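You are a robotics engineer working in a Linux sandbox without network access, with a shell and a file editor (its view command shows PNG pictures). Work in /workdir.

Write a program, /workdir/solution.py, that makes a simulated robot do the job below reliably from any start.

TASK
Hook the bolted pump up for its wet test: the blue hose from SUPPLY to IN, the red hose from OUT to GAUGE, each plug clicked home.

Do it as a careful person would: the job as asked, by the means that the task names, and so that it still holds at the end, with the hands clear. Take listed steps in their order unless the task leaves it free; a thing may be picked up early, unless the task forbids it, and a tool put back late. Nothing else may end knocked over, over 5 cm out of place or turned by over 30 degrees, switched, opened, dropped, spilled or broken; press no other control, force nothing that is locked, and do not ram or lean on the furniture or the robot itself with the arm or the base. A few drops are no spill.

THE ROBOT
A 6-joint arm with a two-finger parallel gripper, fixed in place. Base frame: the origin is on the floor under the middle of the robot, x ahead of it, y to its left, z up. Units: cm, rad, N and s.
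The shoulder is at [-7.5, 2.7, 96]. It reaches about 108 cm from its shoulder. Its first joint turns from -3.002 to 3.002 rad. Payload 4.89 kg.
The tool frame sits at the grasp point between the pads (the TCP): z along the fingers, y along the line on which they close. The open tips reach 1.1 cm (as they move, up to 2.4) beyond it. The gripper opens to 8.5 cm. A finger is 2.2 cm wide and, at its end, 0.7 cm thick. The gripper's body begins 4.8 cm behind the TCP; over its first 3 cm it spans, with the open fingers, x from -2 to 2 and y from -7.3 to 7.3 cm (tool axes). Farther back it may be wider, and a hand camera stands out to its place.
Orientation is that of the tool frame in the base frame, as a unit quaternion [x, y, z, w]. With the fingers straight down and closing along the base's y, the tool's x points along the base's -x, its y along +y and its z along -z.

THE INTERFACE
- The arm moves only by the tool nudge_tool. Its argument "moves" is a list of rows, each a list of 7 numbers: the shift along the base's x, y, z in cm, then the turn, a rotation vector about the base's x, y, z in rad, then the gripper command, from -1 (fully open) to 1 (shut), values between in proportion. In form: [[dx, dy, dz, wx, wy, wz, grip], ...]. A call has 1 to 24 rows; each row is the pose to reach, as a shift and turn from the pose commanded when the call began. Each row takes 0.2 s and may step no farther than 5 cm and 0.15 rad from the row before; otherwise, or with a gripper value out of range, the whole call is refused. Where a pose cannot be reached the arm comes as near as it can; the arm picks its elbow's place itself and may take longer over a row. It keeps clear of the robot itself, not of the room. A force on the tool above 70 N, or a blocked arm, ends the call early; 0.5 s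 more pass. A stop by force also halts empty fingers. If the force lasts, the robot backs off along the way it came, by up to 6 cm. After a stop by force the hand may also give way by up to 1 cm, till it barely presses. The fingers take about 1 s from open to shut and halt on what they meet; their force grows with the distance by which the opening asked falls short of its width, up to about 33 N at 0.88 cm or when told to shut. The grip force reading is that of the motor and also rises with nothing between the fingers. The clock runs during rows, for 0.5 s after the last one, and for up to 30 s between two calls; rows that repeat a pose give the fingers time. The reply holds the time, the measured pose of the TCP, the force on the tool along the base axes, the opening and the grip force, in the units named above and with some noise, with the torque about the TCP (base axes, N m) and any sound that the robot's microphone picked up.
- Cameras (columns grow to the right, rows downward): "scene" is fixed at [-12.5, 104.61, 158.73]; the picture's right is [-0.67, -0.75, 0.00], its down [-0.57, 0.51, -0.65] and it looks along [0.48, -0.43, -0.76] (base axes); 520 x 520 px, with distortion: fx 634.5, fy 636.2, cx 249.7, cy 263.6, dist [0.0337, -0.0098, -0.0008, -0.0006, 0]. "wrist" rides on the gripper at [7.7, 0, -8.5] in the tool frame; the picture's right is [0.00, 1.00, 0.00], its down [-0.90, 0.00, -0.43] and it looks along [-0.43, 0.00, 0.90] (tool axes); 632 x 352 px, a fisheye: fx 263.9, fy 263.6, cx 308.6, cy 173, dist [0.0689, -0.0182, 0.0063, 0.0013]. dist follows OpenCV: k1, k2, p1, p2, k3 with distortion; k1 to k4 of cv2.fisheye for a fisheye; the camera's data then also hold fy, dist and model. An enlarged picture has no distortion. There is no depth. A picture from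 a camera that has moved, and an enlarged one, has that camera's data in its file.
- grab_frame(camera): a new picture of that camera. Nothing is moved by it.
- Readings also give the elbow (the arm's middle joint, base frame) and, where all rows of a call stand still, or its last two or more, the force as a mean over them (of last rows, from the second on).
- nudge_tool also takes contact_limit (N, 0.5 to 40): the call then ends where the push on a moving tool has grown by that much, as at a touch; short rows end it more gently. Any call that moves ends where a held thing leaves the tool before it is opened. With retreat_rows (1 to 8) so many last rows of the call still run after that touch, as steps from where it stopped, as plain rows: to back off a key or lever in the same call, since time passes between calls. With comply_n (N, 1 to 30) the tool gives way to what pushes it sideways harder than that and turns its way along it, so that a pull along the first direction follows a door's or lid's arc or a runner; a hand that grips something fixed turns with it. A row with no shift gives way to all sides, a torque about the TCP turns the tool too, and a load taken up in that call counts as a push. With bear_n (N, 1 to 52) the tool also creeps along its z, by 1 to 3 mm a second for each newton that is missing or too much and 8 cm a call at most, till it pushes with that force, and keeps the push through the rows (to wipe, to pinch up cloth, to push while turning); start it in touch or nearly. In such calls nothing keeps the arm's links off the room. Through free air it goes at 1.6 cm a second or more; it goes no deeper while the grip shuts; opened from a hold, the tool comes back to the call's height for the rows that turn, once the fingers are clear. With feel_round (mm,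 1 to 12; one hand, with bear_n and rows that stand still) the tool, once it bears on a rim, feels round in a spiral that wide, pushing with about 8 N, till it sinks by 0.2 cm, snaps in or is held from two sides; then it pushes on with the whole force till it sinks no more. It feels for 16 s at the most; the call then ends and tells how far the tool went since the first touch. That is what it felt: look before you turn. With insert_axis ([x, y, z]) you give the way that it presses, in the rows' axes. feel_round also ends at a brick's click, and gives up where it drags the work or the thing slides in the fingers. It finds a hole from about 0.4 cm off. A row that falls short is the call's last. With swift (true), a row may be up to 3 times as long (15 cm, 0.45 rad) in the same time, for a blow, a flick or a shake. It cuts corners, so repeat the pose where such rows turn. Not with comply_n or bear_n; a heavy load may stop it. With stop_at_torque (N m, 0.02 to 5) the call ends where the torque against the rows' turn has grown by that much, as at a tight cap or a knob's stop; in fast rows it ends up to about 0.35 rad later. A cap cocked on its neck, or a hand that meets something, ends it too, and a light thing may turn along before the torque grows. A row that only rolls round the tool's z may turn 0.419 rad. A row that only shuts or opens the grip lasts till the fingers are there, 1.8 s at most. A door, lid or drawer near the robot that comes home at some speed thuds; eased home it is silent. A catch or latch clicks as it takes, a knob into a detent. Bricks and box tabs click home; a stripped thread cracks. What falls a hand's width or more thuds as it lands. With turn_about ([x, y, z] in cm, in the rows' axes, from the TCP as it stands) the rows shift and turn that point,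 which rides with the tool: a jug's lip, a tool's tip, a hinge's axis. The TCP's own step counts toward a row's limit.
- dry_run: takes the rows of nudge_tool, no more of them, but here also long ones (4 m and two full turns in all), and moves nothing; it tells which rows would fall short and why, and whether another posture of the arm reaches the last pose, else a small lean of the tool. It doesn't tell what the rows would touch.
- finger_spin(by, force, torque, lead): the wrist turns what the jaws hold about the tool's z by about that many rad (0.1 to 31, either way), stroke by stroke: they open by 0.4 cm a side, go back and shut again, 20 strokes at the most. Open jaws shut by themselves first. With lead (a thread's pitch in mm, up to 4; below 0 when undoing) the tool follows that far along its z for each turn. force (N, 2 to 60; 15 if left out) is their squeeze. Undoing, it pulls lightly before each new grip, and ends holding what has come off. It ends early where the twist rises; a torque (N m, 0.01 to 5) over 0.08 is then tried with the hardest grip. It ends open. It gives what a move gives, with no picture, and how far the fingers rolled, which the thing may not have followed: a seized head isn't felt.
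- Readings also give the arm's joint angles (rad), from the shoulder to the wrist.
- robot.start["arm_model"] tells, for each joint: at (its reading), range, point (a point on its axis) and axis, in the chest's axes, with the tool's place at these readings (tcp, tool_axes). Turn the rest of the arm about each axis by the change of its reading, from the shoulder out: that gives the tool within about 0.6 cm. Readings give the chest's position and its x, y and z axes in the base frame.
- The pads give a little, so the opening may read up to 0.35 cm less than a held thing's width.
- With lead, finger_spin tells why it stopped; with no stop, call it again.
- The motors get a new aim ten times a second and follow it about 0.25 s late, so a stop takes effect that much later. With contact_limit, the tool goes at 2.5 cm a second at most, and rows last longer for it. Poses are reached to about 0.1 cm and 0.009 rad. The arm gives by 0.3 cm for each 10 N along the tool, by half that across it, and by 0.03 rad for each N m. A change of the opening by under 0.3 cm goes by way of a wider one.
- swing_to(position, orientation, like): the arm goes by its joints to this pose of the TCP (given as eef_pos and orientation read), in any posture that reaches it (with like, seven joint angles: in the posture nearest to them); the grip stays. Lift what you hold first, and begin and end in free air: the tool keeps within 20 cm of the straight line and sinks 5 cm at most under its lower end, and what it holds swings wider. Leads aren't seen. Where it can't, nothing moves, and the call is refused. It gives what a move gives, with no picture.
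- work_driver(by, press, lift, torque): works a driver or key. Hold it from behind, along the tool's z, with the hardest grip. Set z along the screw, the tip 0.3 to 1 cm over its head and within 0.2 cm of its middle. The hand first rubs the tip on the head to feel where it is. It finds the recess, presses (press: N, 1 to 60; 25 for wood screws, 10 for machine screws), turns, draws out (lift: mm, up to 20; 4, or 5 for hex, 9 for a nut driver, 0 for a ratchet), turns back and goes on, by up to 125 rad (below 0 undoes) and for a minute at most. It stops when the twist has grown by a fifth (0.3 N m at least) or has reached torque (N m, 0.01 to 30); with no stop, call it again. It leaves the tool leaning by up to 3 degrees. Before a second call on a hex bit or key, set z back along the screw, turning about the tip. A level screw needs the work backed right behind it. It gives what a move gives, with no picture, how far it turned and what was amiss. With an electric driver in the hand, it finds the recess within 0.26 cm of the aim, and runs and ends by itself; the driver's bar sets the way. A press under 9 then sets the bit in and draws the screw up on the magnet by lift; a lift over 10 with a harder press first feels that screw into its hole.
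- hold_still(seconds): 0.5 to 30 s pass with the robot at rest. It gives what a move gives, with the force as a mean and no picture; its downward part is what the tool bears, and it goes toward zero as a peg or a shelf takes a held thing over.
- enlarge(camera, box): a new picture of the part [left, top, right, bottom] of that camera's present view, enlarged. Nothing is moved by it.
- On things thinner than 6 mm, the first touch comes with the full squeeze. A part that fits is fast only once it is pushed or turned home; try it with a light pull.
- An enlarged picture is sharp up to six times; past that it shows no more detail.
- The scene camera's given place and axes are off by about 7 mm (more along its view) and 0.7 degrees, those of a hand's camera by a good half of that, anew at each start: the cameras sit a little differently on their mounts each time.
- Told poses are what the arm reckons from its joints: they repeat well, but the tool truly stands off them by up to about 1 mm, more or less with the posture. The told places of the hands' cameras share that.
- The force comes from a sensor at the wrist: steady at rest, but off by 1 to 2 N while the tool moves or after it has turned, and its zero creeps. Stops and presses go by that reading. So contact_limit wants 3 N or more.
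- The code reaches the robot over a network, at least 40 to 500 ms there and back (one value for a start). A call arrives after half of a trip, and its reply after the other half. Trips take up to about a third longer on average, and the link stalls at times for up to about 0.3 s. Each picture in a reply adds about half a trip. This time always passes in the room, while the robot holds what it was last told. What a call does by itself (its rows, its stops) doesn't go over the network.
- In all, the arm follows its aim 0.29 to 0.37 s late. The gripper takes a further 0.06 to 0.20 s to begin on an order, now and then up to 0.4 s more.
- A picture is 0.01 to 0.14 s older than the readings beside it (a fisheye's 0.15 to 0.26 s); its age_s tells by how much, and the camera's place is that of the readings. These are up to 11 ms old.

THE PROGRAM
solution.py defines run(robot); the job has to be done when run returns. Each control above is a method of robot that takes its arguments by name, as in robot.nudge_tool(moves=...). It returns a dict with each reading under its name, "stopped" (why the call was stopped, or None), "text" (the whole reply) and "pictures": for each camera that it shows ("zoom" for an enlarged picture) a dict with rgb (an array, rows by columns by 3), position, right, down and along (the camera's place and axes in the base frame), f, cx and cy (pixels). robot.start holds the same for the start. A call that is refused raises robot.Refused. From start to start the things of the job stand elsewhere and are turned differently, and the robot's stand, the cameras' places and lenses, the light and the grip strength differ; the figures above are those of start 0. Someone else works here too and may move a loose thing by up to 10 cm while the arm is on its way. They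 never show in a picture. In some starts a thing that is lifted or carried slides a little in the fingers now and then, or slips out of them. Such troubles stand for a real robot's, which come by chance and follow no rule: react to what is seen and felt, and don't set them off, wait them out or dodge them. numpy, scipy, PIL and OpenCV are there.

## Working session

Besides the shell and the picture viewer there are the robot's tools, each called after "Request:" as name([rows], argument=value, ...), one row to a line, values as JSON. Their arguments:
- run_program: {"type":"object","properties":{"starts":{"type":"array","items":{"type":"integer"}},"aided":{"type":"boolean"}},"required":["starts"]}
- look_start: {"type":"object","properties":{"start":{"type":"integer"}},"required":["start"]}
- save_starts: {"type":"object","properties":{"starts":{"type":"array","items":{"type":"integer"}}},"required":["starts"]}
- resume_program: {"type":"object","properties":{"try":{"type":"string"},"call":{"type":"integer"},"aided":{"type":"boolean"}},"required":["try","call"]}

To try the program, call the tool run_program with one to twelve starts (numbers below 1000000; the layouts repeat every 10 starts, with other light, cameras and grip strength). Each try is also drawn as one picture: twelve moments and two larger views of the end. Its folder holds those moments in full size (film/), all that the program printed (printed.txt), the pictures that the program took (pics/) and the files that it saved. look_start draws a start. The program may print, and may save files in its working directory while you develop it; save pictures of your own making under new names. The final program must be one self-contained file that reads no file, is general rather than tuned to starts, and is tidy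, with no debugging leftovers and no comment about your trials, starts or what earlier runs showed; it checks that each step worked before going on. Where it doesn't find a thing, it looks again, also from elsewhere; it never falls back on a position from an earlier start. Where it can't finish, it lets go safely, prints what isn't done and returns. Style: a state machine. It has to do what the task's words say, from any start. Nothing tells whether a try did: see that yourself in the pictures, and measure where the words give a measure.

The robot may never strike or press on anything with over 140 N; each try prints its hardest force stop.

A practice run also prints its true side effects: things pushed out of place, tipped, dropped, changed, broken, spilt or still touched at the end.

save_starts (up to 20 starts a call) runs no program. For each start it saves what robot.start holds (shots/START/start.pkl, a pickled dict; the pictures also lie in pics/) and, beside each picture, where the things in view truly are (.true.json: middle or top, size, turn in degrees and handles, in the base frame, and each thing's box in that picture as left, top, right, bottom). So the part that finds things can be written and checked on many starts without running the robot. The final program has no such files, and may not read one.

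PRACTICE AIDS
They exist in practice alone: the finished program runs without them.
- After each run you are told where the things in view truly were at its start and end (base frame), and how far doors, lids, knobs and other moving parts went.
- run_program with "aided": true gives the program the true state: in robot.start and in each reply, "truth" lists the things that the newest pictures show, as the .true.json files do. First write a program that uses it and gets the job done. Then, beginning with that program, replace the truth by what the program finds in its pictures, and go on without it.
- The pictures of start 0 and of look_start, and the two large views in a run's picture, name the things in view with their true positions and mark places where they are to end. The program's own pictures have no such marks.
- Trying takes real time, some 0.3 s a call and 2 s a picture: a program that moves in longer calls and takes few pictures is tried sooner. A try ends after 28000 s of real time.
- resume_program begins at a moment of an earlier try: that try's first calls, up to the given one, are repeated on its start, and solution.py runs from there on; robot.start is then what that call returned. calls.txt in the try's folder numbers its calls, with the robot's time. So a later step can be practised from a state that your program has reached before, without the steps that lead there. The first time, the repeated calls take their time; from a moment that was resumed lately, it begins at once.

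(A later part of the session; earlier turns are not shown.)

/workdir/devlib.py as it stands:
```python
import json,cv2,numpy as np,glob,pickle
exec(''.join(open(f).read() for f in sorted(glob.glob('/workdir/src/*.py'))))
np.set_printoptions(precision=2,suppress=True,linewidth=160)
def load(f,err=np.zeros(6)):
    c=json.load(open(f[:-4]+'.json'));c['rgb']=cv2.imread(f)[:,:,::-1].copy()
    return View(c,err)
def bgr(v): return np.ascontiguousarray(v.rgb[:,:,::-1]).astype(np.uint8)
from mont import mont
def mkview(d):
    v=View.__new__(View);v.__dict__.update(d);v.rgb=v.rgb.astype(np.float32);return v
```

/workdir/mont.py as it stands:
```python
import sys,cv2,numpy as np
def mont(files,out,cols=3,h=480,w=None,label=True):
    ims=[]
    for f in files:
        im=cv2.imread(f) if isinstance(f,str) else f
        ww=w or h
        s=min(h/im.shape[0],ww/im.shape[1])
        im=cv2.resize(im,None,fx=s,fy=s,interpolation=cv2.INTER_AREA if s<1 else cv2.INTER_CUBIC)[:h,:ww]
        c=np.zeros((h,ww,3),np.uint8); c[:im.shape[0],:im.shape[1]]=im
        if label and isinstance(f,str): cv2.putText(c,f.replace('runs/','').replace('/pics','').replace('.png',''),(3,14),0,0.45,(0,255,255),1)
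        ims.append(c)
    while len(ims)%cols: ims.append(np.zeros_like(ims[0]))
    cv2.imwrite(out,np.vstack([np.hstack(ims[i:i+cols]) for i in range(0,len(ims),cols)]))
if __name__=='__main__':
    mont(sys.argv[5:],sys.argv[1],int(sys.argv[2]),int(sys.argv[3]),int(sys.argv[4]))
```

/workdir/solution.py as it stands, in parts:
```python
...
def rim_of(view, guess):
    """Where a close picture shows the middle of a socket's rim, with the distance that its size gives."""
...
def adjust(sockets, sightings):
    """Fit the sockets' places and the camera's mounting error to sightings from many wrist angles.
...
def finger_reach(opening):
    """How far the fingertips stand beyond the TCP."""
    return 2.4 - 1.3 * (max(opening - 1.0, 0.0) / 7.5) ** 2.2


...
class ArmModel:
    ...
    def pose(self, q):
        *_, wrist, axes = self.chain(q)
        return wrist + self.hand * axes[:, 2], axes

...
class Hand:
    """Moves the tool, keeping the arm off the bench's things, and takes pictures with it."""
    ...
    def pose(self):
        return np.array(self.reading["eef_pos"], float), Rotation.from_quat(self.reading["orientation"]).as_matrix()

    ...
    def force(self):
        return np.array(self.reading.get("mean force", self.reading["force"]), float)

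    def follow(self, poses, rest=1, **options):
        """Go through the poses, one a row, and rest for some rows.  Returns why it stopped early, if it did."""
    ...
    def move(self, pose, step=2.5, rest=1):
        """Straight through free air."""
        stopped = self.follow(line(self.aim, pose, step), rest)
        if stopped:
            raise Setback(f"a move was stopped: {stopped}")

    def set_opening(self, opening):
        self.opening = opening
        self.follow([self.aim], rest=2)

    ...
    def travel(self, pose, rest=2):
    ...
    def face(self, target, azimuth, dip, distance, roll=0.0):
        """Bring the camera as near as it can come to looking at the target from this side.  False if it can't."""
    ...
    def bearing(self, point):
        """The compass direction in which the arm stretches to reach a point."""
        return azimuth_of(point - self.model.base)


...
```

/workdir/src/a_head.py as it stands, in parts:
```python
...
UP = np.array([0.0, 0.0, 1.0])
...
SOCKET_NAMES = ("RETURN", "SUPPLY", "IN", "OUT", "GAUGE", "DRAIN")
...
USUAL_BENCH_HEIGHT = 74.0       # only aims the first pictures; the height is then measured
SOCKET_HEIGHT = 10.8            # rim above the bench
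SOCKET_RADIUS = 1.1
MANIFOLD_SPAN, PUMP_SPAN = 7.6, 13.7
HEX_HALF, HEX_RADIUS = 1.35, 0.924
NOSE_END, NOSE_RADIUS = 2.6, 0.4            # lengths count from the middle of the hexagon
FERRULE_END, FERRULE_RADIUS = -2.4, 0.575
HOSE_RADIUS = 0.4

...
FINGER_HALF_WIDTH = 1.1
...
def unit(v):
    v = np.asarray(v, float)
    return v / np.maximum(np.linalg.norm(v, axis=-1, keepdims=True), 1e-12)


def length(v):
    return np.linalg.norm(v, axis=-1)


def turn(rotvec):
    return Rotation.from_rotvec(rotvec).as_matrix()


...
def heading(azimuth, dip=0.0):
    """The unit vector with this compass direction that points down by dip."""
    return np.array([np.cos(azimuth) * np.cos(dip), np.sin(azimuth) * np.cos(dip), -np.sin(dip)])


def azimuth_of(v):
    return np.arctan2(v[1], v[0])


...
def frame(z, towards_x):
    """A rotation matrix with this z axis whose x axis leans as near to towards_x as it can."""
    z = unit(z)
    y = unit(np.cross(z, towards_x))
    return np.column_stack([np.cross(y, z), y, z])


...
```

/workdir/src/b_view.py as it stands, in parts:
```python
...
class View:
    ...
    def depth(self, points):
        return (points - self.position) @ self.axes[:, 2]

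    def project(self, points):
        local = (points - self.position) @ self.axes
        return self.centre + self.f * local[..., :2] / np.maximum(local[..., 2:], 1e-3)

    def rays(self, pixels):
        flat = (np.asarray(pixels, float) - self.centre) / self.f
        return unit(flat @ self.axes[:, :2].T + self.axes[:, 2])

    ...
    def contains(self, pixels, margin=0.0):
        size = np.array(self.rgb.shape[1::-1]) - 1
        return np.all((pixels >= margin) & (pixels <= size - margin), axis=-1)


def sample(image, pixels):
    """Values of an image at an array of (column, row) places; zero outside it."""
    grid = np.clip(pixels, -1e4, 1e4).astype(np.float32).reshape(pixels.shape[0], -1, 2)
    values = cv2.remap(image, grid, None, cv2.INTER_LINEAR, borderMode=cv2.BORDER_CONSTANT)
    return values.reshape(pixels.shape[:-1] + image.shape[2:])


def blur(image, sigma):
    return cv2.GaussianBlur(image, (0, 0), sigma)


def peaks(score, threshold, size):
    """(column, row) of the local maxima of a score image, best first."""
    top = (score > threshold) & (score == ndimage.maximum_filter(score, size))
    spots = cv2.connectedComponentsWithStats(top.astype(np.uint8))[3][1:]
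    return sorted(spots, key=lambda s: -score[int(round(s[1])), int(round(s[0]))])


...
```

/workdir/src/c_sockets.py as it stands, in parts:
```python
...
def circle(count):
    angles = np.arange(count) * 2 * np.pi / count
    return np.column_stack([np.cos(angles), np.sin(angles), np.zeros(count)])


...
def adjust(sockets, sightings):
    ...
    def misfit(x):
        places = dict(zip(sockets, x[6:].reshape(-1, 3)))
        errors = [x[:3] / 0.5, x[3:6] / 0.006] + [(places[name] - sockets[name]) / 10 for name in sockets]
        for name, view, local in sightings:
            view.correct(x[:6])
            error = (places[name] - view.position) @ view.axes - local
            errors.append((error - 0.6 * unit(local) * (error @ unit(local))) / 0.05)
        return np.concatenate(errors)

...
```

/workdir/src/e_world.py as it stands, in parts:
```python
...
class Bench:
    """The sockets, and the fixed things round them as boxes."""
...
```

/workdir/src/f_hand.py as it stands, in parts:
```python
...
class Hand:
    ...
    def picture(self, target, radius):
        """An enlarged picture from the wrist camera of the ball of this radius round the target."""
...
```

```bash
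cd /workdir; sed -i 's/SOCKET_RADIUS = 1.1$/SOCKET_RADIUS = 1.065/; s/SOCKET_HEIGHT = 10.8  /SOCKET_HEIGHT = 10.85 /' src/a_head.py
sed -i 's|errors = \[x\[:3\] / 0.5, x\[3:6\] / 0.006\] + \[(places\[name\] - sockets\[name\]) / 10 for name in sockets\]|errors = [x[:3] / [0.4, 0.4, 1.0], x[3:6] / 0.006]\n        errors += [(places[name] - sockets[name]) / 10 for name in sockets]|' src/c_sockets.py
cat > src/d_plugs.py <<'E'
# ---------------------------------------------------------------- finding the plugs
# A plug's pose has its origin in the middle of the hexagon, z toward the nose and x toward a corner.

def tint(rgb, colour):
    """How purely each pixel has a hose's colour: 0 for grey, wood and brass, 1 for the hose."""
    red, green, blue = np.moveaxis(rgb, -1, 0)
    if colour == "blue":
        share = (blue - np.maximum(red, green)) / (blue + 12) / 0.42
    else:
        share = (red - green - 1.2 * np.abs(green - blue)) / (red + 12) / 0.52
    return np.clip(2 * share - 0.6, 0, 1)


def plug_spots(views, tints, bench):
    """Places that look as thick as a plug's hexagon, in its colour, from two sides or more."""
    thickness = [cv2.distanceTransform((t > 0.5).astype(np.uint8), cv2.DIST_L2, 5) for t in tints]
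    spots = []
    for view, own in zip(views, thickness):
        for pixel in peaks(blur(own, 1.5), 3.0, 9)[:60]:
            ray = view.rays(pixel)
            distance = 0.87 * view.f / max(sample(own, pixel[None])[0], 1) / (ray @ view.axes[:, 2])
            points = view.position + ray * np.arange(0.7 * distance, 1.4 * distance, 0.2)[:, None]
            radii = np.array([sample(t, v.project(points)) * v.depth(points) / v.f for v, t in zip(views, thickness)])
            thick = (radii > 0.6) & (radii < 1.35)
            possible = (bench.distance(points) > 0.2) & ((points - bench.middle) @ bench.back < 20)
            score = np.where(possible & (thick.sum(0) >= 2), np.minimum(radii, 0.9).sum(0), 0)
            if score.max() > 0:
                spots.append((score.max(), points[score >= score.max() - 0.02].mean(0)))
    distinct = []
    for _, point in sorted(spots, key=lambda s: -s[0]):
        if all(length(point - other) > 1.5 for other in distinct):
            distinct.append(point)
    return distinct[:8]


class Patch:
    """The hose's colour in one picture, sampled on a small plane across the line of sight."""

    def __init__(self, view, tinted, centre):
        self.centre, self.eye = centre, view.position
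        self.axes = frame(centre - view.position, view.axes[:, 0])
        grid = np.stack(np.meshgrid(*[np.arange(-4.2, 4.21, 0.2)] * 2), axis=-1).reshape(-1, 2)
        pixels = view.project(centre + grid @ self.axes[:, :2].T)
        keep = (length(grid) < 4.2) & view.contains(pixels)
        self.grid = grid[keep]
        self.seen = sample(blur(tinted, 0.07 * view.f / length(centre - self.eye)), pixels)[keep]
        self.weight = np.where(length(self.grid) < 2.4, 1.0, 0.5)

    def drawn(self, centre, axis):
        """The colour that a plug and the first piece of its hose would show here."""
        offset, axis = (centre - self.centre) @ self.axes, axis @ self.axes
        flat = self.grid * (1 + offset[2] / length(self.centre - self.eye)) - offset[:2]
        way = unit(axis[:2] + 1e-9)
        along, across = flat @ way, flat @ [-way[1], way[0]]
        parts = [(-7.0, FERRULE_END, HOSE_RADIUS, 1), (FERRULE_END, -HEX_HALF, FERRULE_RADIUS, 0),
                 (-HEX_HALF, HEX_HALF, 0.95 * HEX_RADIUS, 1), (HEX_HALF, NOSE_END, NOSE_RADIUS, 0)]
        image = np.zeros(len(flat))
        for start, end, radius, coloured in parts if axis[2] < 0 else parts[::-1]:
            bulge = abs(axis[2]) * np.sqrt(np.maximum(radius ** 2 - across ** 2, 0))
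            ends = np.minimum(along - start * length(axis[:2]), end * length(axis[:2]) - along) + bulge
            cover = np.clip(0.5 + np.minimum(ends, radius - np.abs(across)) / 0.3, 0, 1)
            image += cover * (coloured - image)
        return image

    def misfit(self, centre, axis):
        return self.weight * (self.drawn(centre, axis) - self.seen)

    def overlap(self, centre, axis):
        drawn = self.drawn(centre, axis)
        return self.weight @ np.minimum(drawn, self.seen) / max(self.weight @ np.maximum(drawn, self.seen), 20)


def rough_plug(views, tints, spot):
    """The plug pose near the spot that best explains the colour in the pictures, and how well (0 to 1)."""
    patches = [Patch(view, tinted, spot) for view, tinted in zip(views, tints)]
    patches = [patch for patch in patches if patch.seen[length(patch.grid) < 0.8].sum() > 25]
    if len(patches) < 2:
        return None, 0.0

    def misfit(x):
        return np.concatenate([patch.misfit(x[:3], unit(x[3:])) for patch in patches] + [[length(x[3:]) - 1]])

    directions = [heading(2.39996 * k, np.arcsin((2 * k + 1) / 200 - 1)) for k in range(200)]
    directions.sort(key=lambda d: np.sum(misfit(np.concatenate([spot, d])) ** 2))
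    starts = [directions[0], -directions[0], next(d for d in directions if abs(d @ directions[0]) < 0.85)]
    x = min((least_squares(misfit, np.concatenate([spot, d]), max_nfev=25) for d in starts), key=lambda f: f.cost).x
    centre, axis = x[:3], unit(x[3:])
    return (centre, frame(axis, np.roll(axis, 1) * [1, -1, 2])), sorted(p.overlap(centre, axis) for p in patches)[-2]


def find_plugs(views, colour, bench):
    """Rough poses of the plugs of this colour that two pictures or more show, best first."""
    tints = [tint(blur(view.rgb, 0.8), colour) for view in views]
    fits = [rough_plug(views, tints, spot) for spot in plug_spots(views, tints, bench)]
    plugs = []
    for plug, overlap in sorted(fits, key=lambda f: -f[1]):
        if overlap > 0.55 and all(length(plug[0] - other[0]) > 1.5 for other in plugs):
            plugs.append(plug)
    return plugs


def inside_plug(points, shrink=0.015):
    radius, z = length(points[..., :2]) + shrink, points[..., 2]
    flats = np.max(points @ circle(12)[1::2].T, axis=-1) + shrink
    return ((flats < HEX_RADIUS * np.sqrt(0.75)) & (np.abs(z) < HEX_HALF - shrink)
            | (radius < NOSE_RADIUS) & (z > 0) & (z < NOSE_END - shrink)
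            | (radius < FERRULE_RADIUS) & (z < 0) & (z > FERRULE_END + shrink)
            | (radius < HOSE_RADIUS) & (z < 0))


def plug_edges(eye):
    """Points on the edges of a plug that show from the eye (plug axes).

    Returns the points, the edges' directions there, and which of them lie on the hexagon's outline.
    """
    corners, faces = HEX_RADIUS * circle(6), circle(12)[1::2]
    shown = faces @ eye > HEX_RADIUS * np.sqrt(0.75)
    edges = []
    for k in range(6):
        if shown[k] or shown[k - 1]:
            edges += [(corners[k] + z * UP, UP, shown[k] != shown[k - 1]) for z in np.linspace(-1.1, 1.1, 12)]
        for end in (-1, 1):
            if shown[k] != (end * eye[2] > HEX_HALF):
                side = corners[(k + 1) % 6] - corners[k]
                edges += [(0.95 * (corners[k] + t * side) + end * HEX_HALF * UP, side, True)
                          for t in np.linspace(0.2, 0.8, 5)]
    for radius, end in ((NOSE_RADIUS, NOSE_END), (FERRULE_RADIUS, FERRULE_END)):
        way = np.sign(end)
        for side in (-1, 1):
            flank = radius * heading(azimuth_of(eye) + side * np.arccos(min(radius / length(eye[:2]), 1)))
            edges += [(flank + z * UP, UP, False) for z in np.linspace(way * (HEX_HALF + 0.15), end - way * 0.2, 8)]
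        for round_by in np.linspace(-0.8, 0.8, 7) + azimuth_of(eye):
            edges.append((radius * heading(round_by) + end * UP, heading(round_by + np.pi / 2), False))
    points, ways, outline = map(np.array, zip(*edges))
    sights = points[:, None] + unit(eye - points)[:, None] * np.arange(0.15, 4, 0.1)[:, None]
    clear = ~inside_plug(sights).any(1)
    return points[clear], ways[clear], outline[clear]


def match_edges(view, image, colour, plug, reach, outline_only):
    """Pair points of the plug's edges with the picture's edges within reach.

    Returns the points (plug axes), the pixels, the edges' normals, and the share of the outline that was found.
    """
    points, ways, outline = plug_edges((view.position - plug[0]) @ plug[1])
    pixels = view.project(plug[0] + points @ plug[1].T)
    tangents = unit(view.project(plug[0] + (points + 0.05 * ways) @ plug[1].T) - pixels)
    normals = tangents[:, ::-1] * [1, -1]
    normals *= np.where(np.sum(normals * (pixels - view.project(plug[0])), axis=1) < 0, -1, 1)[:, None]
    per_cm = view.f / max(view.depth(plug[0]), 3.0)
    offsets = np.arange(-np.ceil(reach * per_cm) - 1, np.ceil(reach * per_cm) + 1.1, 0.25)
    places = pixels[:, None] + normals[:, None] * offsets[:, None]
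    slope = length(sample(image, places + normals[:, None]) - sample(image, places - normals[:, None]))
    aside = normals[:, None] * max(3.5, 0.04 * per_cm)
    leaves_colour = tint(sample(image, places - aside), colour) - tint(sample(image, places + aside), colour) > 0.35
    slope *= (leaves_colour | ~outline[:, None]) & view.contains(places, 5)
    best = slope.argmax(1)
    found = (slope.max(1) > 2.5) & (best > 0) & (best < len(offsets) - 1) & (outline | (not outline_only))
    share = np.sum(found & outline) / max(outline.sum(), 1)
    return points[found], places[np.arange(len(best)), best][found], normals[found] / per_cm, share


def fit_plug(views, colour, guess, belief=None):
    """Refine a plug's pose on its edges.  Returns it with the share of its outline found in each picture.

    belief(pose) gives further errors to keep small.
    """
    images = [blur(view.rgb, 1.0) for view in views]

    def improve(plug, reach, outline_only):
        matches = [match_edges(v, image, colour, plug, reach, outline_only) for v, image in zip(views, images)]

        def moved(x):
            return plug[0] + x[:3], turn(x[3:]) @ plug[1]

        def misfit(x):
            centre, axes = moved(x)
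            errors = [np.sum((view.project(centre + points @ axes.T) - pixels) * normals, axis=1)
                      for view, (points, pixels, normals, _) in zip(views, matches)]
            scaled = np.concatenate(errors) / (reach / 5)
            robust = np.sign(scaled) * np.sqrt(np.log1p(scaled ** 2))
            return np.concatenate([robust, x / 0.5, belief((centre, axes)) if belief else []])

        fit = least_squares(misfit, np.zeros(6), max_nfev=12)
        count = sum(len(match[0]) for match in matches)
        merit = np.sum(np.exp(-fit.fun[:count] ** 2)) - 0.5 * np.sum(fit.fun[count:] ** 2)
        return moved(fit.x), merit, [match[3] for match in matches]

    results = []
    for roll in np.arange(4) * np.pi / 12:
        result = ((guess[0], guess[1] @ turn(roll * UP)),)
        for stage in ((0.4, True), (0.2, True), (0.12, False), (0.06, False), (0.04, False)):
            result = improve(result[0], *stage)
        results.append(result)
    plug, _, shares = max(results, key=lambda r: r[1])
    return plug, shares


E
cat >> devlib.py <<'E'
def draw_plug(v,plug,im=None,col=(0,255,0)):
    im=bgr(v) if im is None else im
    P,W,O=plug_edges((v.position-plug[0])@plug[1])
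    for u,o in zip(v.project(plug[0]+P@plug[1].T),O): cv2.circle(im,tuple(np.round(np.clip(u,-3000,3000)*16).astype(int)),24,col if o else (0,255,255),-1,cv2.LINE_AA,4)
    return im
E
cat > t5.py <<'E'
from devlib import *
import time
for s,e,x,y in ((1,[-.255,-.26,.79,-.0034,0,0],40.92,54.0),(6,[-.3,-.385,.96,.0035,.002,0],51,54.2),(8,[.2,.15,.25,0,0,0],56,54.15),(7,[-.1,.03,-.72,0,0,0],50.9,54.1)):
    B=Bench({n:np.array([x,y+d,84.85]) for n,d in zip(SOCKET_NAMES,(-24.4,-16.8,0,13.77,30.6,38.2))})
    V=[load(f,np.array(e)) for f in sorted(glob.glob(f'runs/004_start{s}/pics/*zoom.png'))]
    for col,vs in (('blue',V[:2]),('red',V[2:])):
        t=time.time()
        tints=[tint(blur(v.rgb,.8),col) for v in vs]
        for sp in plug_spots(vs,tints,B):
            p,o=rough_plug(vs,tints,sp)
            if p is None: print('none',sp);continue
            f,sh=fit_plug(vs,col,p)
            print(s,col,p[0],p[1][:,2],round(o,2),f[0],f[1][:,2],np.array(sh))
        print(time.time()-t)
E
python3 t5.py
```

```text
1 blue [27.32 40.6  74.61] [-0.57  0.82  0.04] 0.81 [27.3  40.68 74.83] [-0.57  0.82 -0.04] [0.96 0.86]
1 blue [33.9  45.16 74.62] [-0.54  0.8  -0.27] 0.86 [33.77 45.3  74.71] [-0.58  0.81 -0.04] [1.   0.78]
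1.0294570922851562
1 red [22.63 62.59 74.84] [ 0.42 -0.91  0.09] 0.91 [22.68 62.74 75.4 ] [ 0.42 -0.91  0.07] [1.   0.59]
1 red [29.89 65.78 74.64] [ 0.39 -0.92  0.04] 0.89 [29.91 65.88 74.83] [ 0.42 -0.91 -0.05] [0.81 0.79]
1.063513994216919
6 blue [31.48 57.82 74.42] [-0.17  0.99 -0.03] 0.88 [31.46 57.87 74.42] [-0.15  0.99 -0.  ] [0.85 0.8 ]
6 blue [39.4  59.12 74.37] [-0.16  0.99 -0.04] 0.86 [39.32 59.16 74.52] [-0.16  0.99  0.03] [0.83 1.  ]
0.9599318504333496
6 red [36.52 79.49 74.24] [ 0.39 -0.92 -0.09] 0.92 [36.52 79.41 74.17] [ 0.37 -0.93 -0.01] [0.8  0.98]
6 red [44.01 82.54 74.25] [ 0.42 -0.9  -0.12] 0.92 [44.06 82.47 74.17] [ 0.4  -0.92 -0.05] [0.98 1.  ]
1.078049659729004
8 blue [41.42 38.2  74.51] [-0.09  0.99 -0.07] 0.82 [41.37 38.3  74.57] [-0.05  1.   -0.02] [1.   0.84]
8 blue [49.44 38.9  74.53] [ 0.07  0.94 -0.35] 0.83 [49.35 39.18 74.65] [-0.09  1.   -0.01] [0.9  0.76]
0.7968637943267822
8 red [41.02 71.29 74.47] [ 0.47 -0.88  0.05] 0.91 [41.08 71.27 74.25] [ 0.48 -0.87  0.11] [1.   0.63]
8 red [48.09 75.24 74.34] [ 0.45 -0.89  0.1 ] 0.9 [48.2  75.24 74.04] [ 0.47 -0.88  0.11] [1.   0.88]
0.8827002048492432
7 blue [36.34 36.89 74.26] [-0.09  0.9  -0.42] 0.81 [36.28 37.24 74.48] [-0.12  0.99 -0.02] [0.96 0.84]
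7 blue [44.09 39.19 74.23] [-0.02  0.93 -0.36] 0.79 [43.98 39.47 74.5 ] [-0.14  0.99 -0.03] [1.   0.84]
0.8749222755432129
7 red [34.07 78.95 74.52] [ 0.4  -0.91 -0.07] 0.93 [34.09 78.89 74.43] [ 0.38 -0.92  0.01] [0.77 0.8 ]
7 red [41.44 82.14 74.54] [ 0.42 -0.9  -0.1 ] 0.93 [41.45 82.02 74.59] [ 0.39 -0.92  0.07] [0.76 1.  ]
0.9095923900604248
```

```bash
cd /workdir; cat > src/g_plan.py <<'E'
# ---------------------------------------------------------------- planning grips

def relative(pose, to):
    return (pose[0] - to[0]) @ to[1], to[1].T @ pose[1]


def absolute(pose, within):
    return within[0] + within[1] @ pose[0], within[1] @ pose[1]


def shifted(pose, by):
    return pose[0] + by, pose[1]


def backed_off(pose, by):
    return shifted(pose, -by * pose[1][:, 2])


def grip_pose(plug, lean, inward, bite):
    """The tool's pose that grips the hexagon, with the nose on the camera's side.

    The fingers come in along inward (square to the plug) and toward the nose, at the angle lean to the plug's
    axis.  They reach past the axis by bite and stay behind the face that will sit on the socket.
    """
    axis, tip = plug[1][:, 2], finger_reach(2 * HEX_RADIUS)
    along = FINGER_HALF_WIDTH * np.sin(lean) + tip * np.cos(lean) + 0.3 - HEX_HALF
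    deep = FINGER_HALF_WIDTH * np.cos(lean) + tip * np.sin(lean) - bite
    return plug[0] - along * axis - deep * inward, frame(axis * np.cos(lean) + inward * np.sin(lean), axis)


def over_socket(held, socket, azimuth, height):
    """The tool's pose, facing azimuth, that holds the plug upright and this far above its seat in the socket."""
    axes = frame(-UP, heading(azimuth)) @ frame(held[1][:, 2], UP).T
    return socket + (HEX_HALF + height) * UP - axes @ held[0], axes


def seat_of(socket):
    return socket + HEX_HALF * UP, frame(-UP, heading(0))


def hose_balls(first, second):
    """Balls round the curve that a hose roughly takes between two plugs; wider where that is less sure."""
    t = np.linspace(0, 1, 25)[:, None]
    a, b = first[0], second[0]
    curves = [(1 - t) ** 3 * a + 3 * t * (1 - t) ** 2 * (a - reach * first[1][:, 2])
              + 3 * t ** 2 * (1 - t) * (b - reach * second[1][:, 2]) + t ** 3 * b for reach in range(2, 36)]
    curve = min(curves, key=lambda c: abs(length(np.diff(c, axis=0)).sum() - HOSE_LENGTH))
    return np.column_stack([curve, 0.7 + 1.3 * np.sin(np.pi * t) ** 2])


E
sed -i 's/^HOSE_RADIUS = 0.4/HOSE_LENGTH, HOSE_RADIUS = 40.0, 0.4/' src/a_head.py
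cat > e5.py <<'E'
import pickle
np.set_printoptions(precision=2,suppress=True,linewidth=160)
def run(robot):
    h=Hand(robot);LOG={}
    def keep(k,vs,*x):
        LOG[k]=([dict(v.__dict__,rgb=v.rgb.astype(np.uint8)) for v in vs],)+x; pickle.dump(LOG,open('log.pkl','wb'))
    def tr(tag):
        r=robot.enlarge(camera='scene',box=[100,60,440,400])
        print(tag,[(t['centre'],t.get('tilt'),t.get('yaw')) for t in r['truth'] if t['name']=='blue hose plug'])
    row={n:np.array([41,64.1+d,84.85]) for n,d in zip(SOCKET_NAMES,(-24.4,-16.8,0,13.77,30.6,38.2))}
    h.bench=Bench(row);obs=[]
    for names,(da,dip,dist,roll) in [(SOCKET_NAMES[1:3],(-0.7,0.9,14,-0.3)),(SOCKET_NAMES[1:3],(0.3,1.1,26,-1.3)),(SOCKET_NAMES[1:3],(-0.2,1.1,19,1.3))]:
        for n in names:
            h.face(row[n],h.bearing(row[n])+da,dip,dist,roll)
            v=h.picture(row[n],3);p=rim_of(v,row[n])
            if p is not None: obs.append((n,v,(p-v.position)@v.axes))
    row,h.mount_error=adjust(row,obs);print(h.mount_error,row['SUPPLY']);h.bench=B=Bench(row)
    T=row['SUPPLY']+[-14,4,-10];V=[]
    for da in (-.9,.3):
        h.face(T,h.bearing(T)+da,1.05,36);V.append(h.picture(T,22))
    P=find_plugs(V,'blue',B);print([(p[0],p[1][:,2]) for p in P])
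    p=min(P,key=lambda p:p[0][0]);V=[]
    for da in (-1.2,.5):
        h.face(p[0],h.bearing(p[0])+da,1.0,18);V.append(h.picture(p[0],4))
    p,sh=fit_plug(V,'blue',p);print(p[0],p[1][:,2],sh);keep('lying',V,p)
    g=grip_pose(p,np.radians(55),-UP,0.6)
    h.opening=4.5;h.travel(backed_off(g,5));V.append(h.picture(p[0],4))
    p,sh=fit_plug(V,'blue',p);print(p[0],p[1][:,2],sh);keep('lying',V,p)
    g=grip_pose(p,np.radians(55),-UP,0.6);h.move(backed_off(g,4));h.move(g,1.0);print(h.force);h.set_opening(0);print(h.force,h.width)
    h.move(shifted(g,6*UP),1.5,2)
    held=relative(p,g);print('plan',held[0],held[1][:,2])
    def inhand(k):
        w=absolute(held,h.pose);v=h.picture(w[0],3);f,sh=fit_plug([v],'blue',w);r=relative(f,h.pose);print('held',r[0],r[1][:,2],sh,f[0],h.width);keep(k,[v],f,h.pose);return r
    inhand('h1');tr('lifted')
    S=row['SUPPLY'];az=1.0
    h.travel(shifted(over_socket(held,S,az,6),-12*B.back));inhand('h2');tr('turned')
    h.move(over_socket(held,S,az,3),1.5,2);inhand('h3');tr('over')
    for z in np.arange(1.5,-0.5,-0.15):
        st=h.follow([over_socket(held,S,az,z)],rest=2)
        print(round(z,2),absolute(held,h.pose)[0]-S-HEX_HALF*UP,h.force,h.reading['ft_torque'],st,{k:v for k,v in h.reading.items() if 'sound' in k or 'hear' in k})
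        if 'click' in h.reading['text']: print(h.reading['text'].split('\n')[-3:],h.reading.keys())
    inhand('h4');tr('in')
    for z in (0,.2,.4):
        st=h.follow([over_socket(held,S,az,z)],rest=2);print(z,absolute(held,h.pose)[0]-S-HEX_HALF*UP,h.force)
        if h.force[2]<-5: break
    h.follow([over_socket(held,S,az,0)]);h.set_opening(4.5);tr('open');h.move(backed_off(h.aim,10),1.5);tr('away')
    T=S+[-5,6,-8];V=[]
    for az in (-.5,.2,.9):
        print(h.face(T,az,.7,32));V.append(h.picture(T+5*UP,18))
    P=find_plugs(V,'blue',B);print([(p[0],p[1][:,2]) for p in P]);keep('standing',V,P);tr('end')
E
cat src/*.py e5.py > solution.py
```

```text
(no output)
```

Request:
run_program(starts=[0], aided=true)

```text
start 0: the program ran to its end; ended at 136 s after 69 calls; force stops 0; side effects: none; picture: runs/007_start0/film.png
truly, at the start (base frame, cm): blue test hose middle [26.5, 46.8, 74.5]; blue hose plug middle [23.0, 57.8, 74.8], turned 7.0 degrees; blue hose plug middle [31.0, 57.5, 74.8], turned 8.0 degrees; red test hose middle [25.3, 88.4, 74.5]; red hose plug middle [23.4, 77.0, 74.8], turned 21.0 degrees; red hose plug middle [31.3, 78.5, 74.8], turned 21.0 degrees
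truly, at the end (base frame, cm): blue test hose middle [36.7, 53.7, 90.7]; blue hose plug middle [41.0, 47.3, 86.0], turned 57.0 degrees; blue hose plug middle [37.0, 53.1, 76.5], turned 39.0 degrees; red test hose middle [25.3, 88.4, 74.5]; red hose plug middle [23.4, 77.0, 74.8], turned 21.0 degrees; red hose plug middle [31.3, 78.5, 74.8], turned 21.0 degrees; piston middle [37.0, 7.7, 74.8], turned -90.0 degrees; wobble plate middle [28.0, 6.0, 74.6], turned -90.0 degrees
74.7 ]), array([ 0.05,  1.  , -0.05]))]
[23.04 57.57 74.8 ] [ 0.03  1.   -0.01] [np.float64(0.7391304347826086), np.float64(0.8260869565217391)]
[23.05 57.61 74.79] [ 0.04  1.   -0.02] [np.float64(0.7391304347826086), np.float64(0.782608695652174), np.float64(0.6808510638297872)]
[ 1.8 -3.3  2. ]
[ 2.13 -3.46  1.9 ] 1.81
plan [-0.14  0.    2.35] [ 0.81 -0.    0.58]
held [-0.25  0.09  2.6 ] [ 0.86 -0.01  0.51] [np.float64(0.9183673469387755)] [23.15 57.63 80.49] 1.81
lifted [([23.1, 57.9, 80.8], 90, 8.0), ([31.3, 57.5, 74.9], 90, 177.0)]
held [-0.24  0.04  2.61] [0.87 0.   0.5 ] [np.float64(0.7962962962962963)] [29.12 47.51 92.12] 1.81
turned [([29.0, 47.3, 91.9], 1, 57.0), ([25.3, 52.4, 77.6], 17, 40.0)]
held [-0.24  0.02  2.57] [ 0.87 -0.    0.5 ] [np.float64(0.7962962962962963)] [41.07 47.46 89.12] 1.81
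over [([40.9, 47.2, 88.9], 1, 57.0), ([37.0, 53.1, 76.5], 16, 39.0)]
1.5 [-0.07 -0.02  1.5 ] [1.44 1.93 1.21] [-0.37, 0.23, 0.03] None {}
1.35 [-0.02  0.05  1.28] [1.42 1.82 1.2 ] [-0.29, 0.16, 0.01] None {}
1.2 [-0.02  0.05  1.18] [1.58 1.67 1.21] [-0.3, 0.19, 0.06] None {}
1.05 [0.01 0.02 1.09] [3.09 2.95 2.49] [-0.21, 0.1, 0.01] None {}
0.9 [0.01 0.04 0.98] [2.55 2.29 4.26] [-0.19, 0.15, 0.08] None {}
0.75 [0.01 0.04 0.93] [1.89 1.99 5.3 ] [-0.23, 0.11, 0.0] None {}
0.6 [0.04 0.03 0.87] [1.85 2.12 6.85] [-0.2, 0.13, 0.04] None {}
0.45 [0.01 0.03 0.61] [1.9  2.43 5.43] [-0.25, 0.15, 0.02] None {}
0.3 [0.   0.04 0.56] [1.59 1.98 7.87] [-0.2, 0.11, 0.0] None {}
0.15 [-0.    0.02  0.52] [ 1.71  2.26 10.5 ] [-0.11, 0.08, 0.03] None {}
0.0 [-0.    0.    0.44] [ 1.65  2.18 12.73] [-0.09, 0.09, 0.06] None {}
-0.15 [-0.01 -0.01  0.39] [ 1.5   2.39 14.75] [-0.08, 0.06, 0.02] None {}
-0.3 [-0.01  0.01  0.33] [ 1.48  2.56 17.01] [-0.05, 0.03, 0.0] None {}
-0.45 [-0.01  0.03  0.01] [ 1.91  2.96 13.58] [-0.1, 0.07, 0.04] None {'heard': 'snap'}
held [-0.15  0.04  2.53] [0.85 0.   0.52] [np.float64(0.8148148148148148)] [41.05 47.43 86.11] 1.81
in [([41.0, 47.3, 85.9], 1, 57.0), ([37.0, 53.1, 76.5], 16, 39.0)]
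0 [0.01 0.05 0.01] [2.27 2.75 2.82]
0.2 [0.01 0.05 0.  ] [ 1.37  1.35 -4.2 ]
0.4 [0.03 0.06 0.09] [  2.15   2.05 -11.03]
open [([41.0, 47.3, 86.0], 0, 57.0), ([37.0, 53.1, 76.5], 16, 39.0)]
away [([41.0, 47.3, 86.0], 0, 57.0), ([37.0, 53.1, 76.5], 16, 39.0)]
True
True
True
[(array([36.98, 53.11, 76.8 ]), array([ 0.21, -0.24, -0.95])), (array([41.03, 47.36, 86.3 ]), array([ 0.  , -0.01, -1.  ]))]
end [([41.0, 47.3, 86.0], 0, 57.0), ([37.0, 53.1, 76.5], 16, 39.0)]
```

```bash
cd /workdir; sed 's/np.float64//g;s/array//g' runs/007_start0/printed.txt | head -32 | cut -c1-420; python3 mont.py v/m.png 5 310 310 $(ls runs/007_start0/pics/*zoom.png | tail -15)
```

```text
[-0.57 -0.01  0.2  -0.   -0.   -0.  ] [41.01 47.25 84.84]
[(([22.97, 57.59, 74.57]), ([ 0.03,  1.  , -0.06])), (([30.96, 57.24, 74.7 ]), ([ 0.05,  1.  , -0.05]))]
[23.04 57.57 74.8 ] [ 0.03  1.   -0.01] [(0.7391304347826086), (0.8260869565217391)]
[23.05 57.61 74.79] [ 0.04  1.   -0.02] [(0.7391304347826086), (0.782608695652174), (0.6808510638297872)]
[ 1.8 -3.3  2. ]
[ 2.13 -3.46  1.9 ] 1.81
plan [-0.14  0.    2.35] [ 0.81 -0.    0.58]
held [-0.25  0.09  2.6 ] [ 0.86 -0.01  0.51] [(0.9183673469387755)] [23.15 57.63 80.49] 1.81
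lifted [([23.1, 57.9, 80.8], 90, 8.0), ([31.3, 57.5, 74.9], 90, 177.0)]
held [-0.24  0.04  2.61] [0.87 0.   0.5 ] [(0.7962962962962963)] [29.12 47.51 92.12] 1.81
turned [([29.0, 47.3, 91.9], 1, 57.0), ([25.3, 52.4, 77.6], 17, 40.0)]
held [-0.24  0.02  2.57] [ 0.87 -0.    0.5 ] [(0.7962962962962963)] [41.07 47.46 89.12] 1.81
over [([40.9, 47.2, 88.9], 1, 57.0), ([37.0, 53.1, 76.5], 16, 39.0)]
1.5 [-0.07 -0.02  1.5 ] [1.44 1.93 1.21] [-0.37, 0.23, 0.03] None {}
1.35 [-0.02  0.05  1.28] [1.42 1.82 1.2 ] [-0.29, 0.16, 0.01] None {}
1.2 [-0.02  0.05  1.18] [1.58 1.67 1.21] [-0.3, 0.19, 0.06] None {}
1.05 [0.01 0.02 1.09] [3.09 2.95 2.49] [-0.21, 0.1, 0.01] None {}
0.9 [0.01 0.04 0.98] [2.55 2.29 4.26] [-0.19, 0.15, 0.08] None {}
0.75 [0.01 0.04 0.93] [1.89 1.99 5.3 ] [-0.23, 0.11, 0.0] None {}
0.6 [0.04 0.03 0.87] [1.85 2.12 6.85] [-0.2, 0.13, 0.04] None {}
0.45 [0.01 0.03 0.61] [1.9  2.43 5.43] [-0.25, 0.15, 0.02] None {}
0.3 [0.   0.04 0.56] [1.59 1.98 7.87] [-0.2, 0.11, 0.0] None {}
0.15 [-0.    0.02  0.52] [ 1.71  2.26 10.5 ] [-0.11, 0.08, 0.03] None {}
0.0 [-0.    0.    0.44] [ 1.65  2.18 12.73] [-0.09, 0.09, 0.06] None {}
-0.15 [-0.01 -0.01  0.39] [ 1.5   2.39 14.75] [-0.08, 0.06, 0.02] None {}
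-0.3 [-0.01  0.01  0.33] [ 1.48  2.56 17.01] [-0.05, 0.03, 0.0] None {}
-0.45 [-0.01  0.03  0.01] [ 1.91  2.96 13.58] [-0.1, 0.07, 0.04] None {'heard': 'snap'}
held [-0.15  0.04  2.53] [0.85 0.   0.52] [(0.8148148148148148)] [41.05 47.43 86.11] 1.81
in [([41.0, 47.3, 85.9], 1, 57.0), ([37.0, 53.1, 76.5], 16, 39.0)]
0 [0.01 0.05 0.01] [2.27 2.75 2.82]
0.2 [0.01 0.05 0.  ] [ 1.37  1.35 -4.2 ]
0.4 [0.03 0.06 0.09] [  2.15   2.05 -11.03]
```

View /workdir/v/m.png

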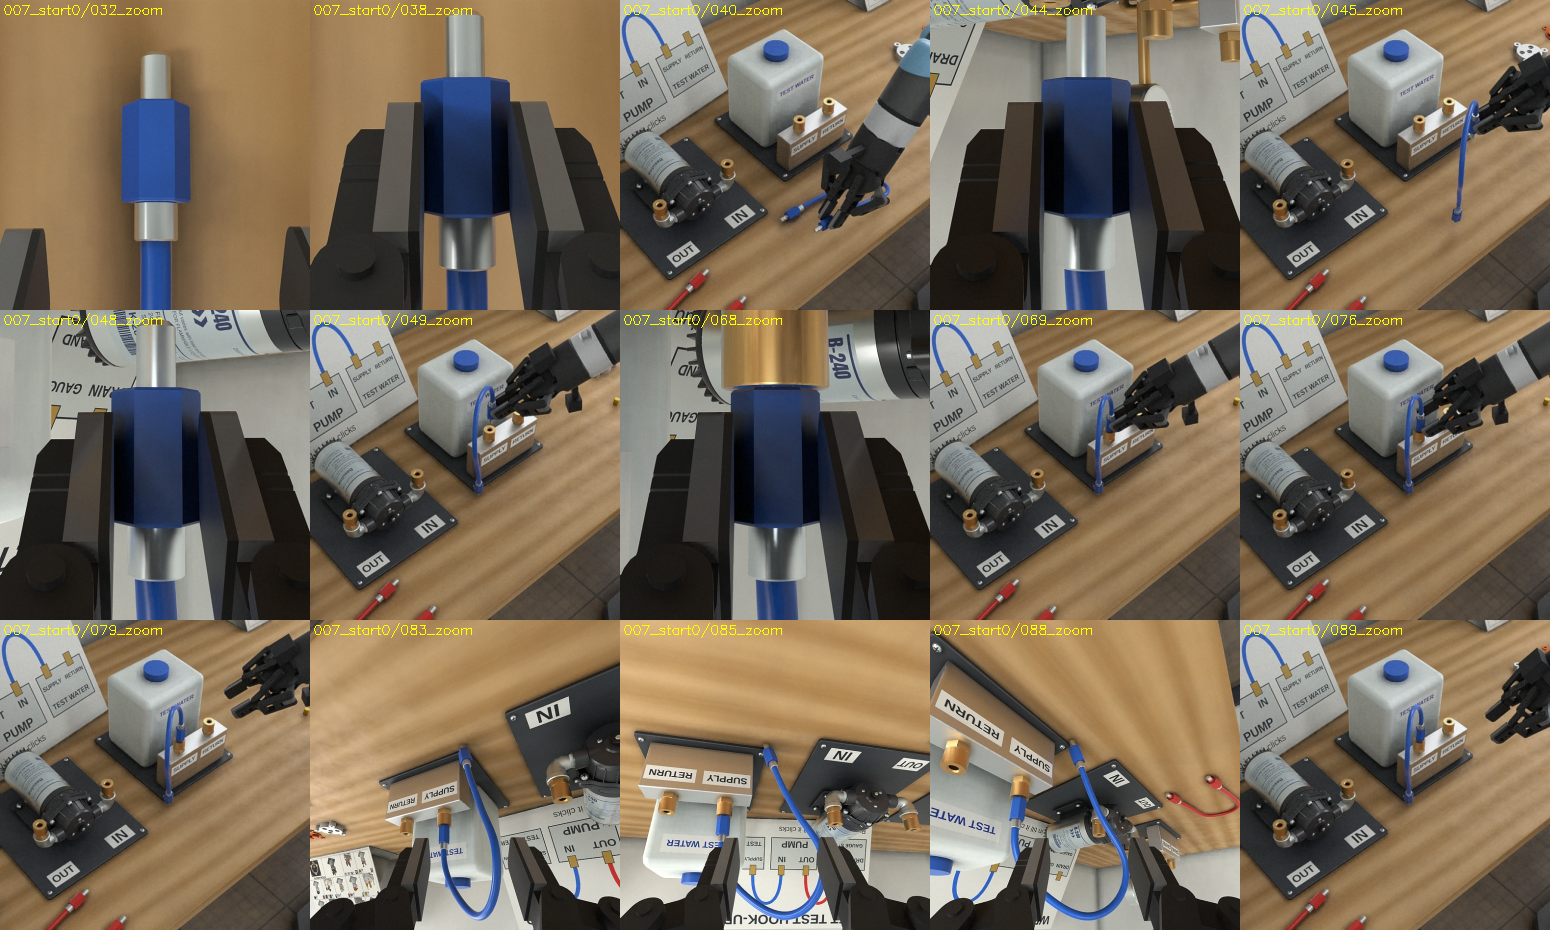

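```bash
cd /workdir; cat > t6.py <<'E'
import devlib
from devlib import *
L=pickle.load(open('runs/007_start0/log.pkl','rb'))
devlib.HEX_HALF=1.3;devlib.NOSE_END=2.7;devlib.FERRULE_END=-2.3
V=[mkview(d) for d in L['lying'][0]];p=L['lying'][1]
def groups(v,p):
    pts,pix,nor,_=match_edges(v,blur(v.rgb,1),'blue',p,0.2,False)
    r=-np.sum((v.project(p[0]+pts@p[1].T)-pix)*nor,1);rad=length(pts[:,:2]);z=pts[:,2];d=devlib
    G={'hexside':(rad>.7)&(abs(z)<1.2),'front':(rad>.7)&(z>1.2),'back':(rad>.7)&(z<-1.2),'nose':(rad<.7)&(z>0)&(z<d.NOSE_END-.01),'tip':z>d.NOSE_END-.01,'fer':(rad<.7)&(z<0)&(z>d.FERRULE_END+.01),'fend':z<d.FERRULE_END+.01}
    print({k:(round(float(np.median(r[m])),3),int(m.sum())) for k,m in G.items() if m.any()})
p,sh=fit_plug(V,'blue',p);print(p[0],p[1][:,2],np.array(sh))
ims=[]
for v in V: groups(v,p);ims.append(draw_plug(v,p))
for k in ('h1','h2','h3'):
    v=mkview(L[k][0][0]);f,sh=fit_plug([v],'blue',L[k][1]);r=relative(f,L[k][2]);print(r[0],r[1][:,2],np.array(sh));groups(v,f);ims.append(draw_plug(v,f))
mont([i[:,120:520] for i in ims[:4]],'v/m.png',4,632,400)
E
python3 t6.py
```

```text
[23.04 57.55 74.79] [ 0.04  1.   -0.01] [0.65 1.   0.98]
{'hexside': (-0.011, 36), 'front': (0.064, 10), 'back': (-0.082, 7), 'nose': (-0.034, 16), 'tip': (-0.043, 7), 'fer': (-0.034, 16), 'fend': (-0.072, 7)}
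{'hexside': (-0.019, 41), 'front': (-0.006, 15), 'back': (-0.052, 6), 'nose': (-0.003, 10), 'tip': (-0.058, 7), 'fer': (-0.018, 16), 'fend': (0.039, 7)}
{'hexside': (-0.021, 48), 'front': (0.003, 15), 'back': (-0.031, 8), 'nose': (-0.112, 14), 'tip': (-0.091, 7), 'fer': (-0.011, 16), 'fend': (-0.003, 7)}
[-0.09  0.08  2.32] [ 0.83 -0.01  0.55] [0.92]
{'hexside': (0.01, 43), 'front': (0.002, 15), 'back': (0.004, 10), 'nose': (-0.076, 16), 'tip': (-0.125, 7), 'fer': (-0.036, 16), 'fend': (-0.002, 7)}
[-0.14  0.02  2.4 ] [0.82 0.01 0.57] [0.94]
{'hexside': (-0.007, 45), 'front': (0.002, 15), 'back': (-0.002, 15), 'nose': (0.002, 16), 'tip': (-0.002, 7), 'fer': (-0.18, 9), 'fend': (0.005, 7)}
[-0.14  0.01  2.35] [0.82 0.   0.57] [0.81]
{'hexside': (-0.01, 42), 'front': (0.002, 15), 'back': (0.0, 15), 'nose': (0.02, 15), 'tip': (0.0, 7), 'fer': (-0.032, 15), 'fend': (0.005, 7)}
```

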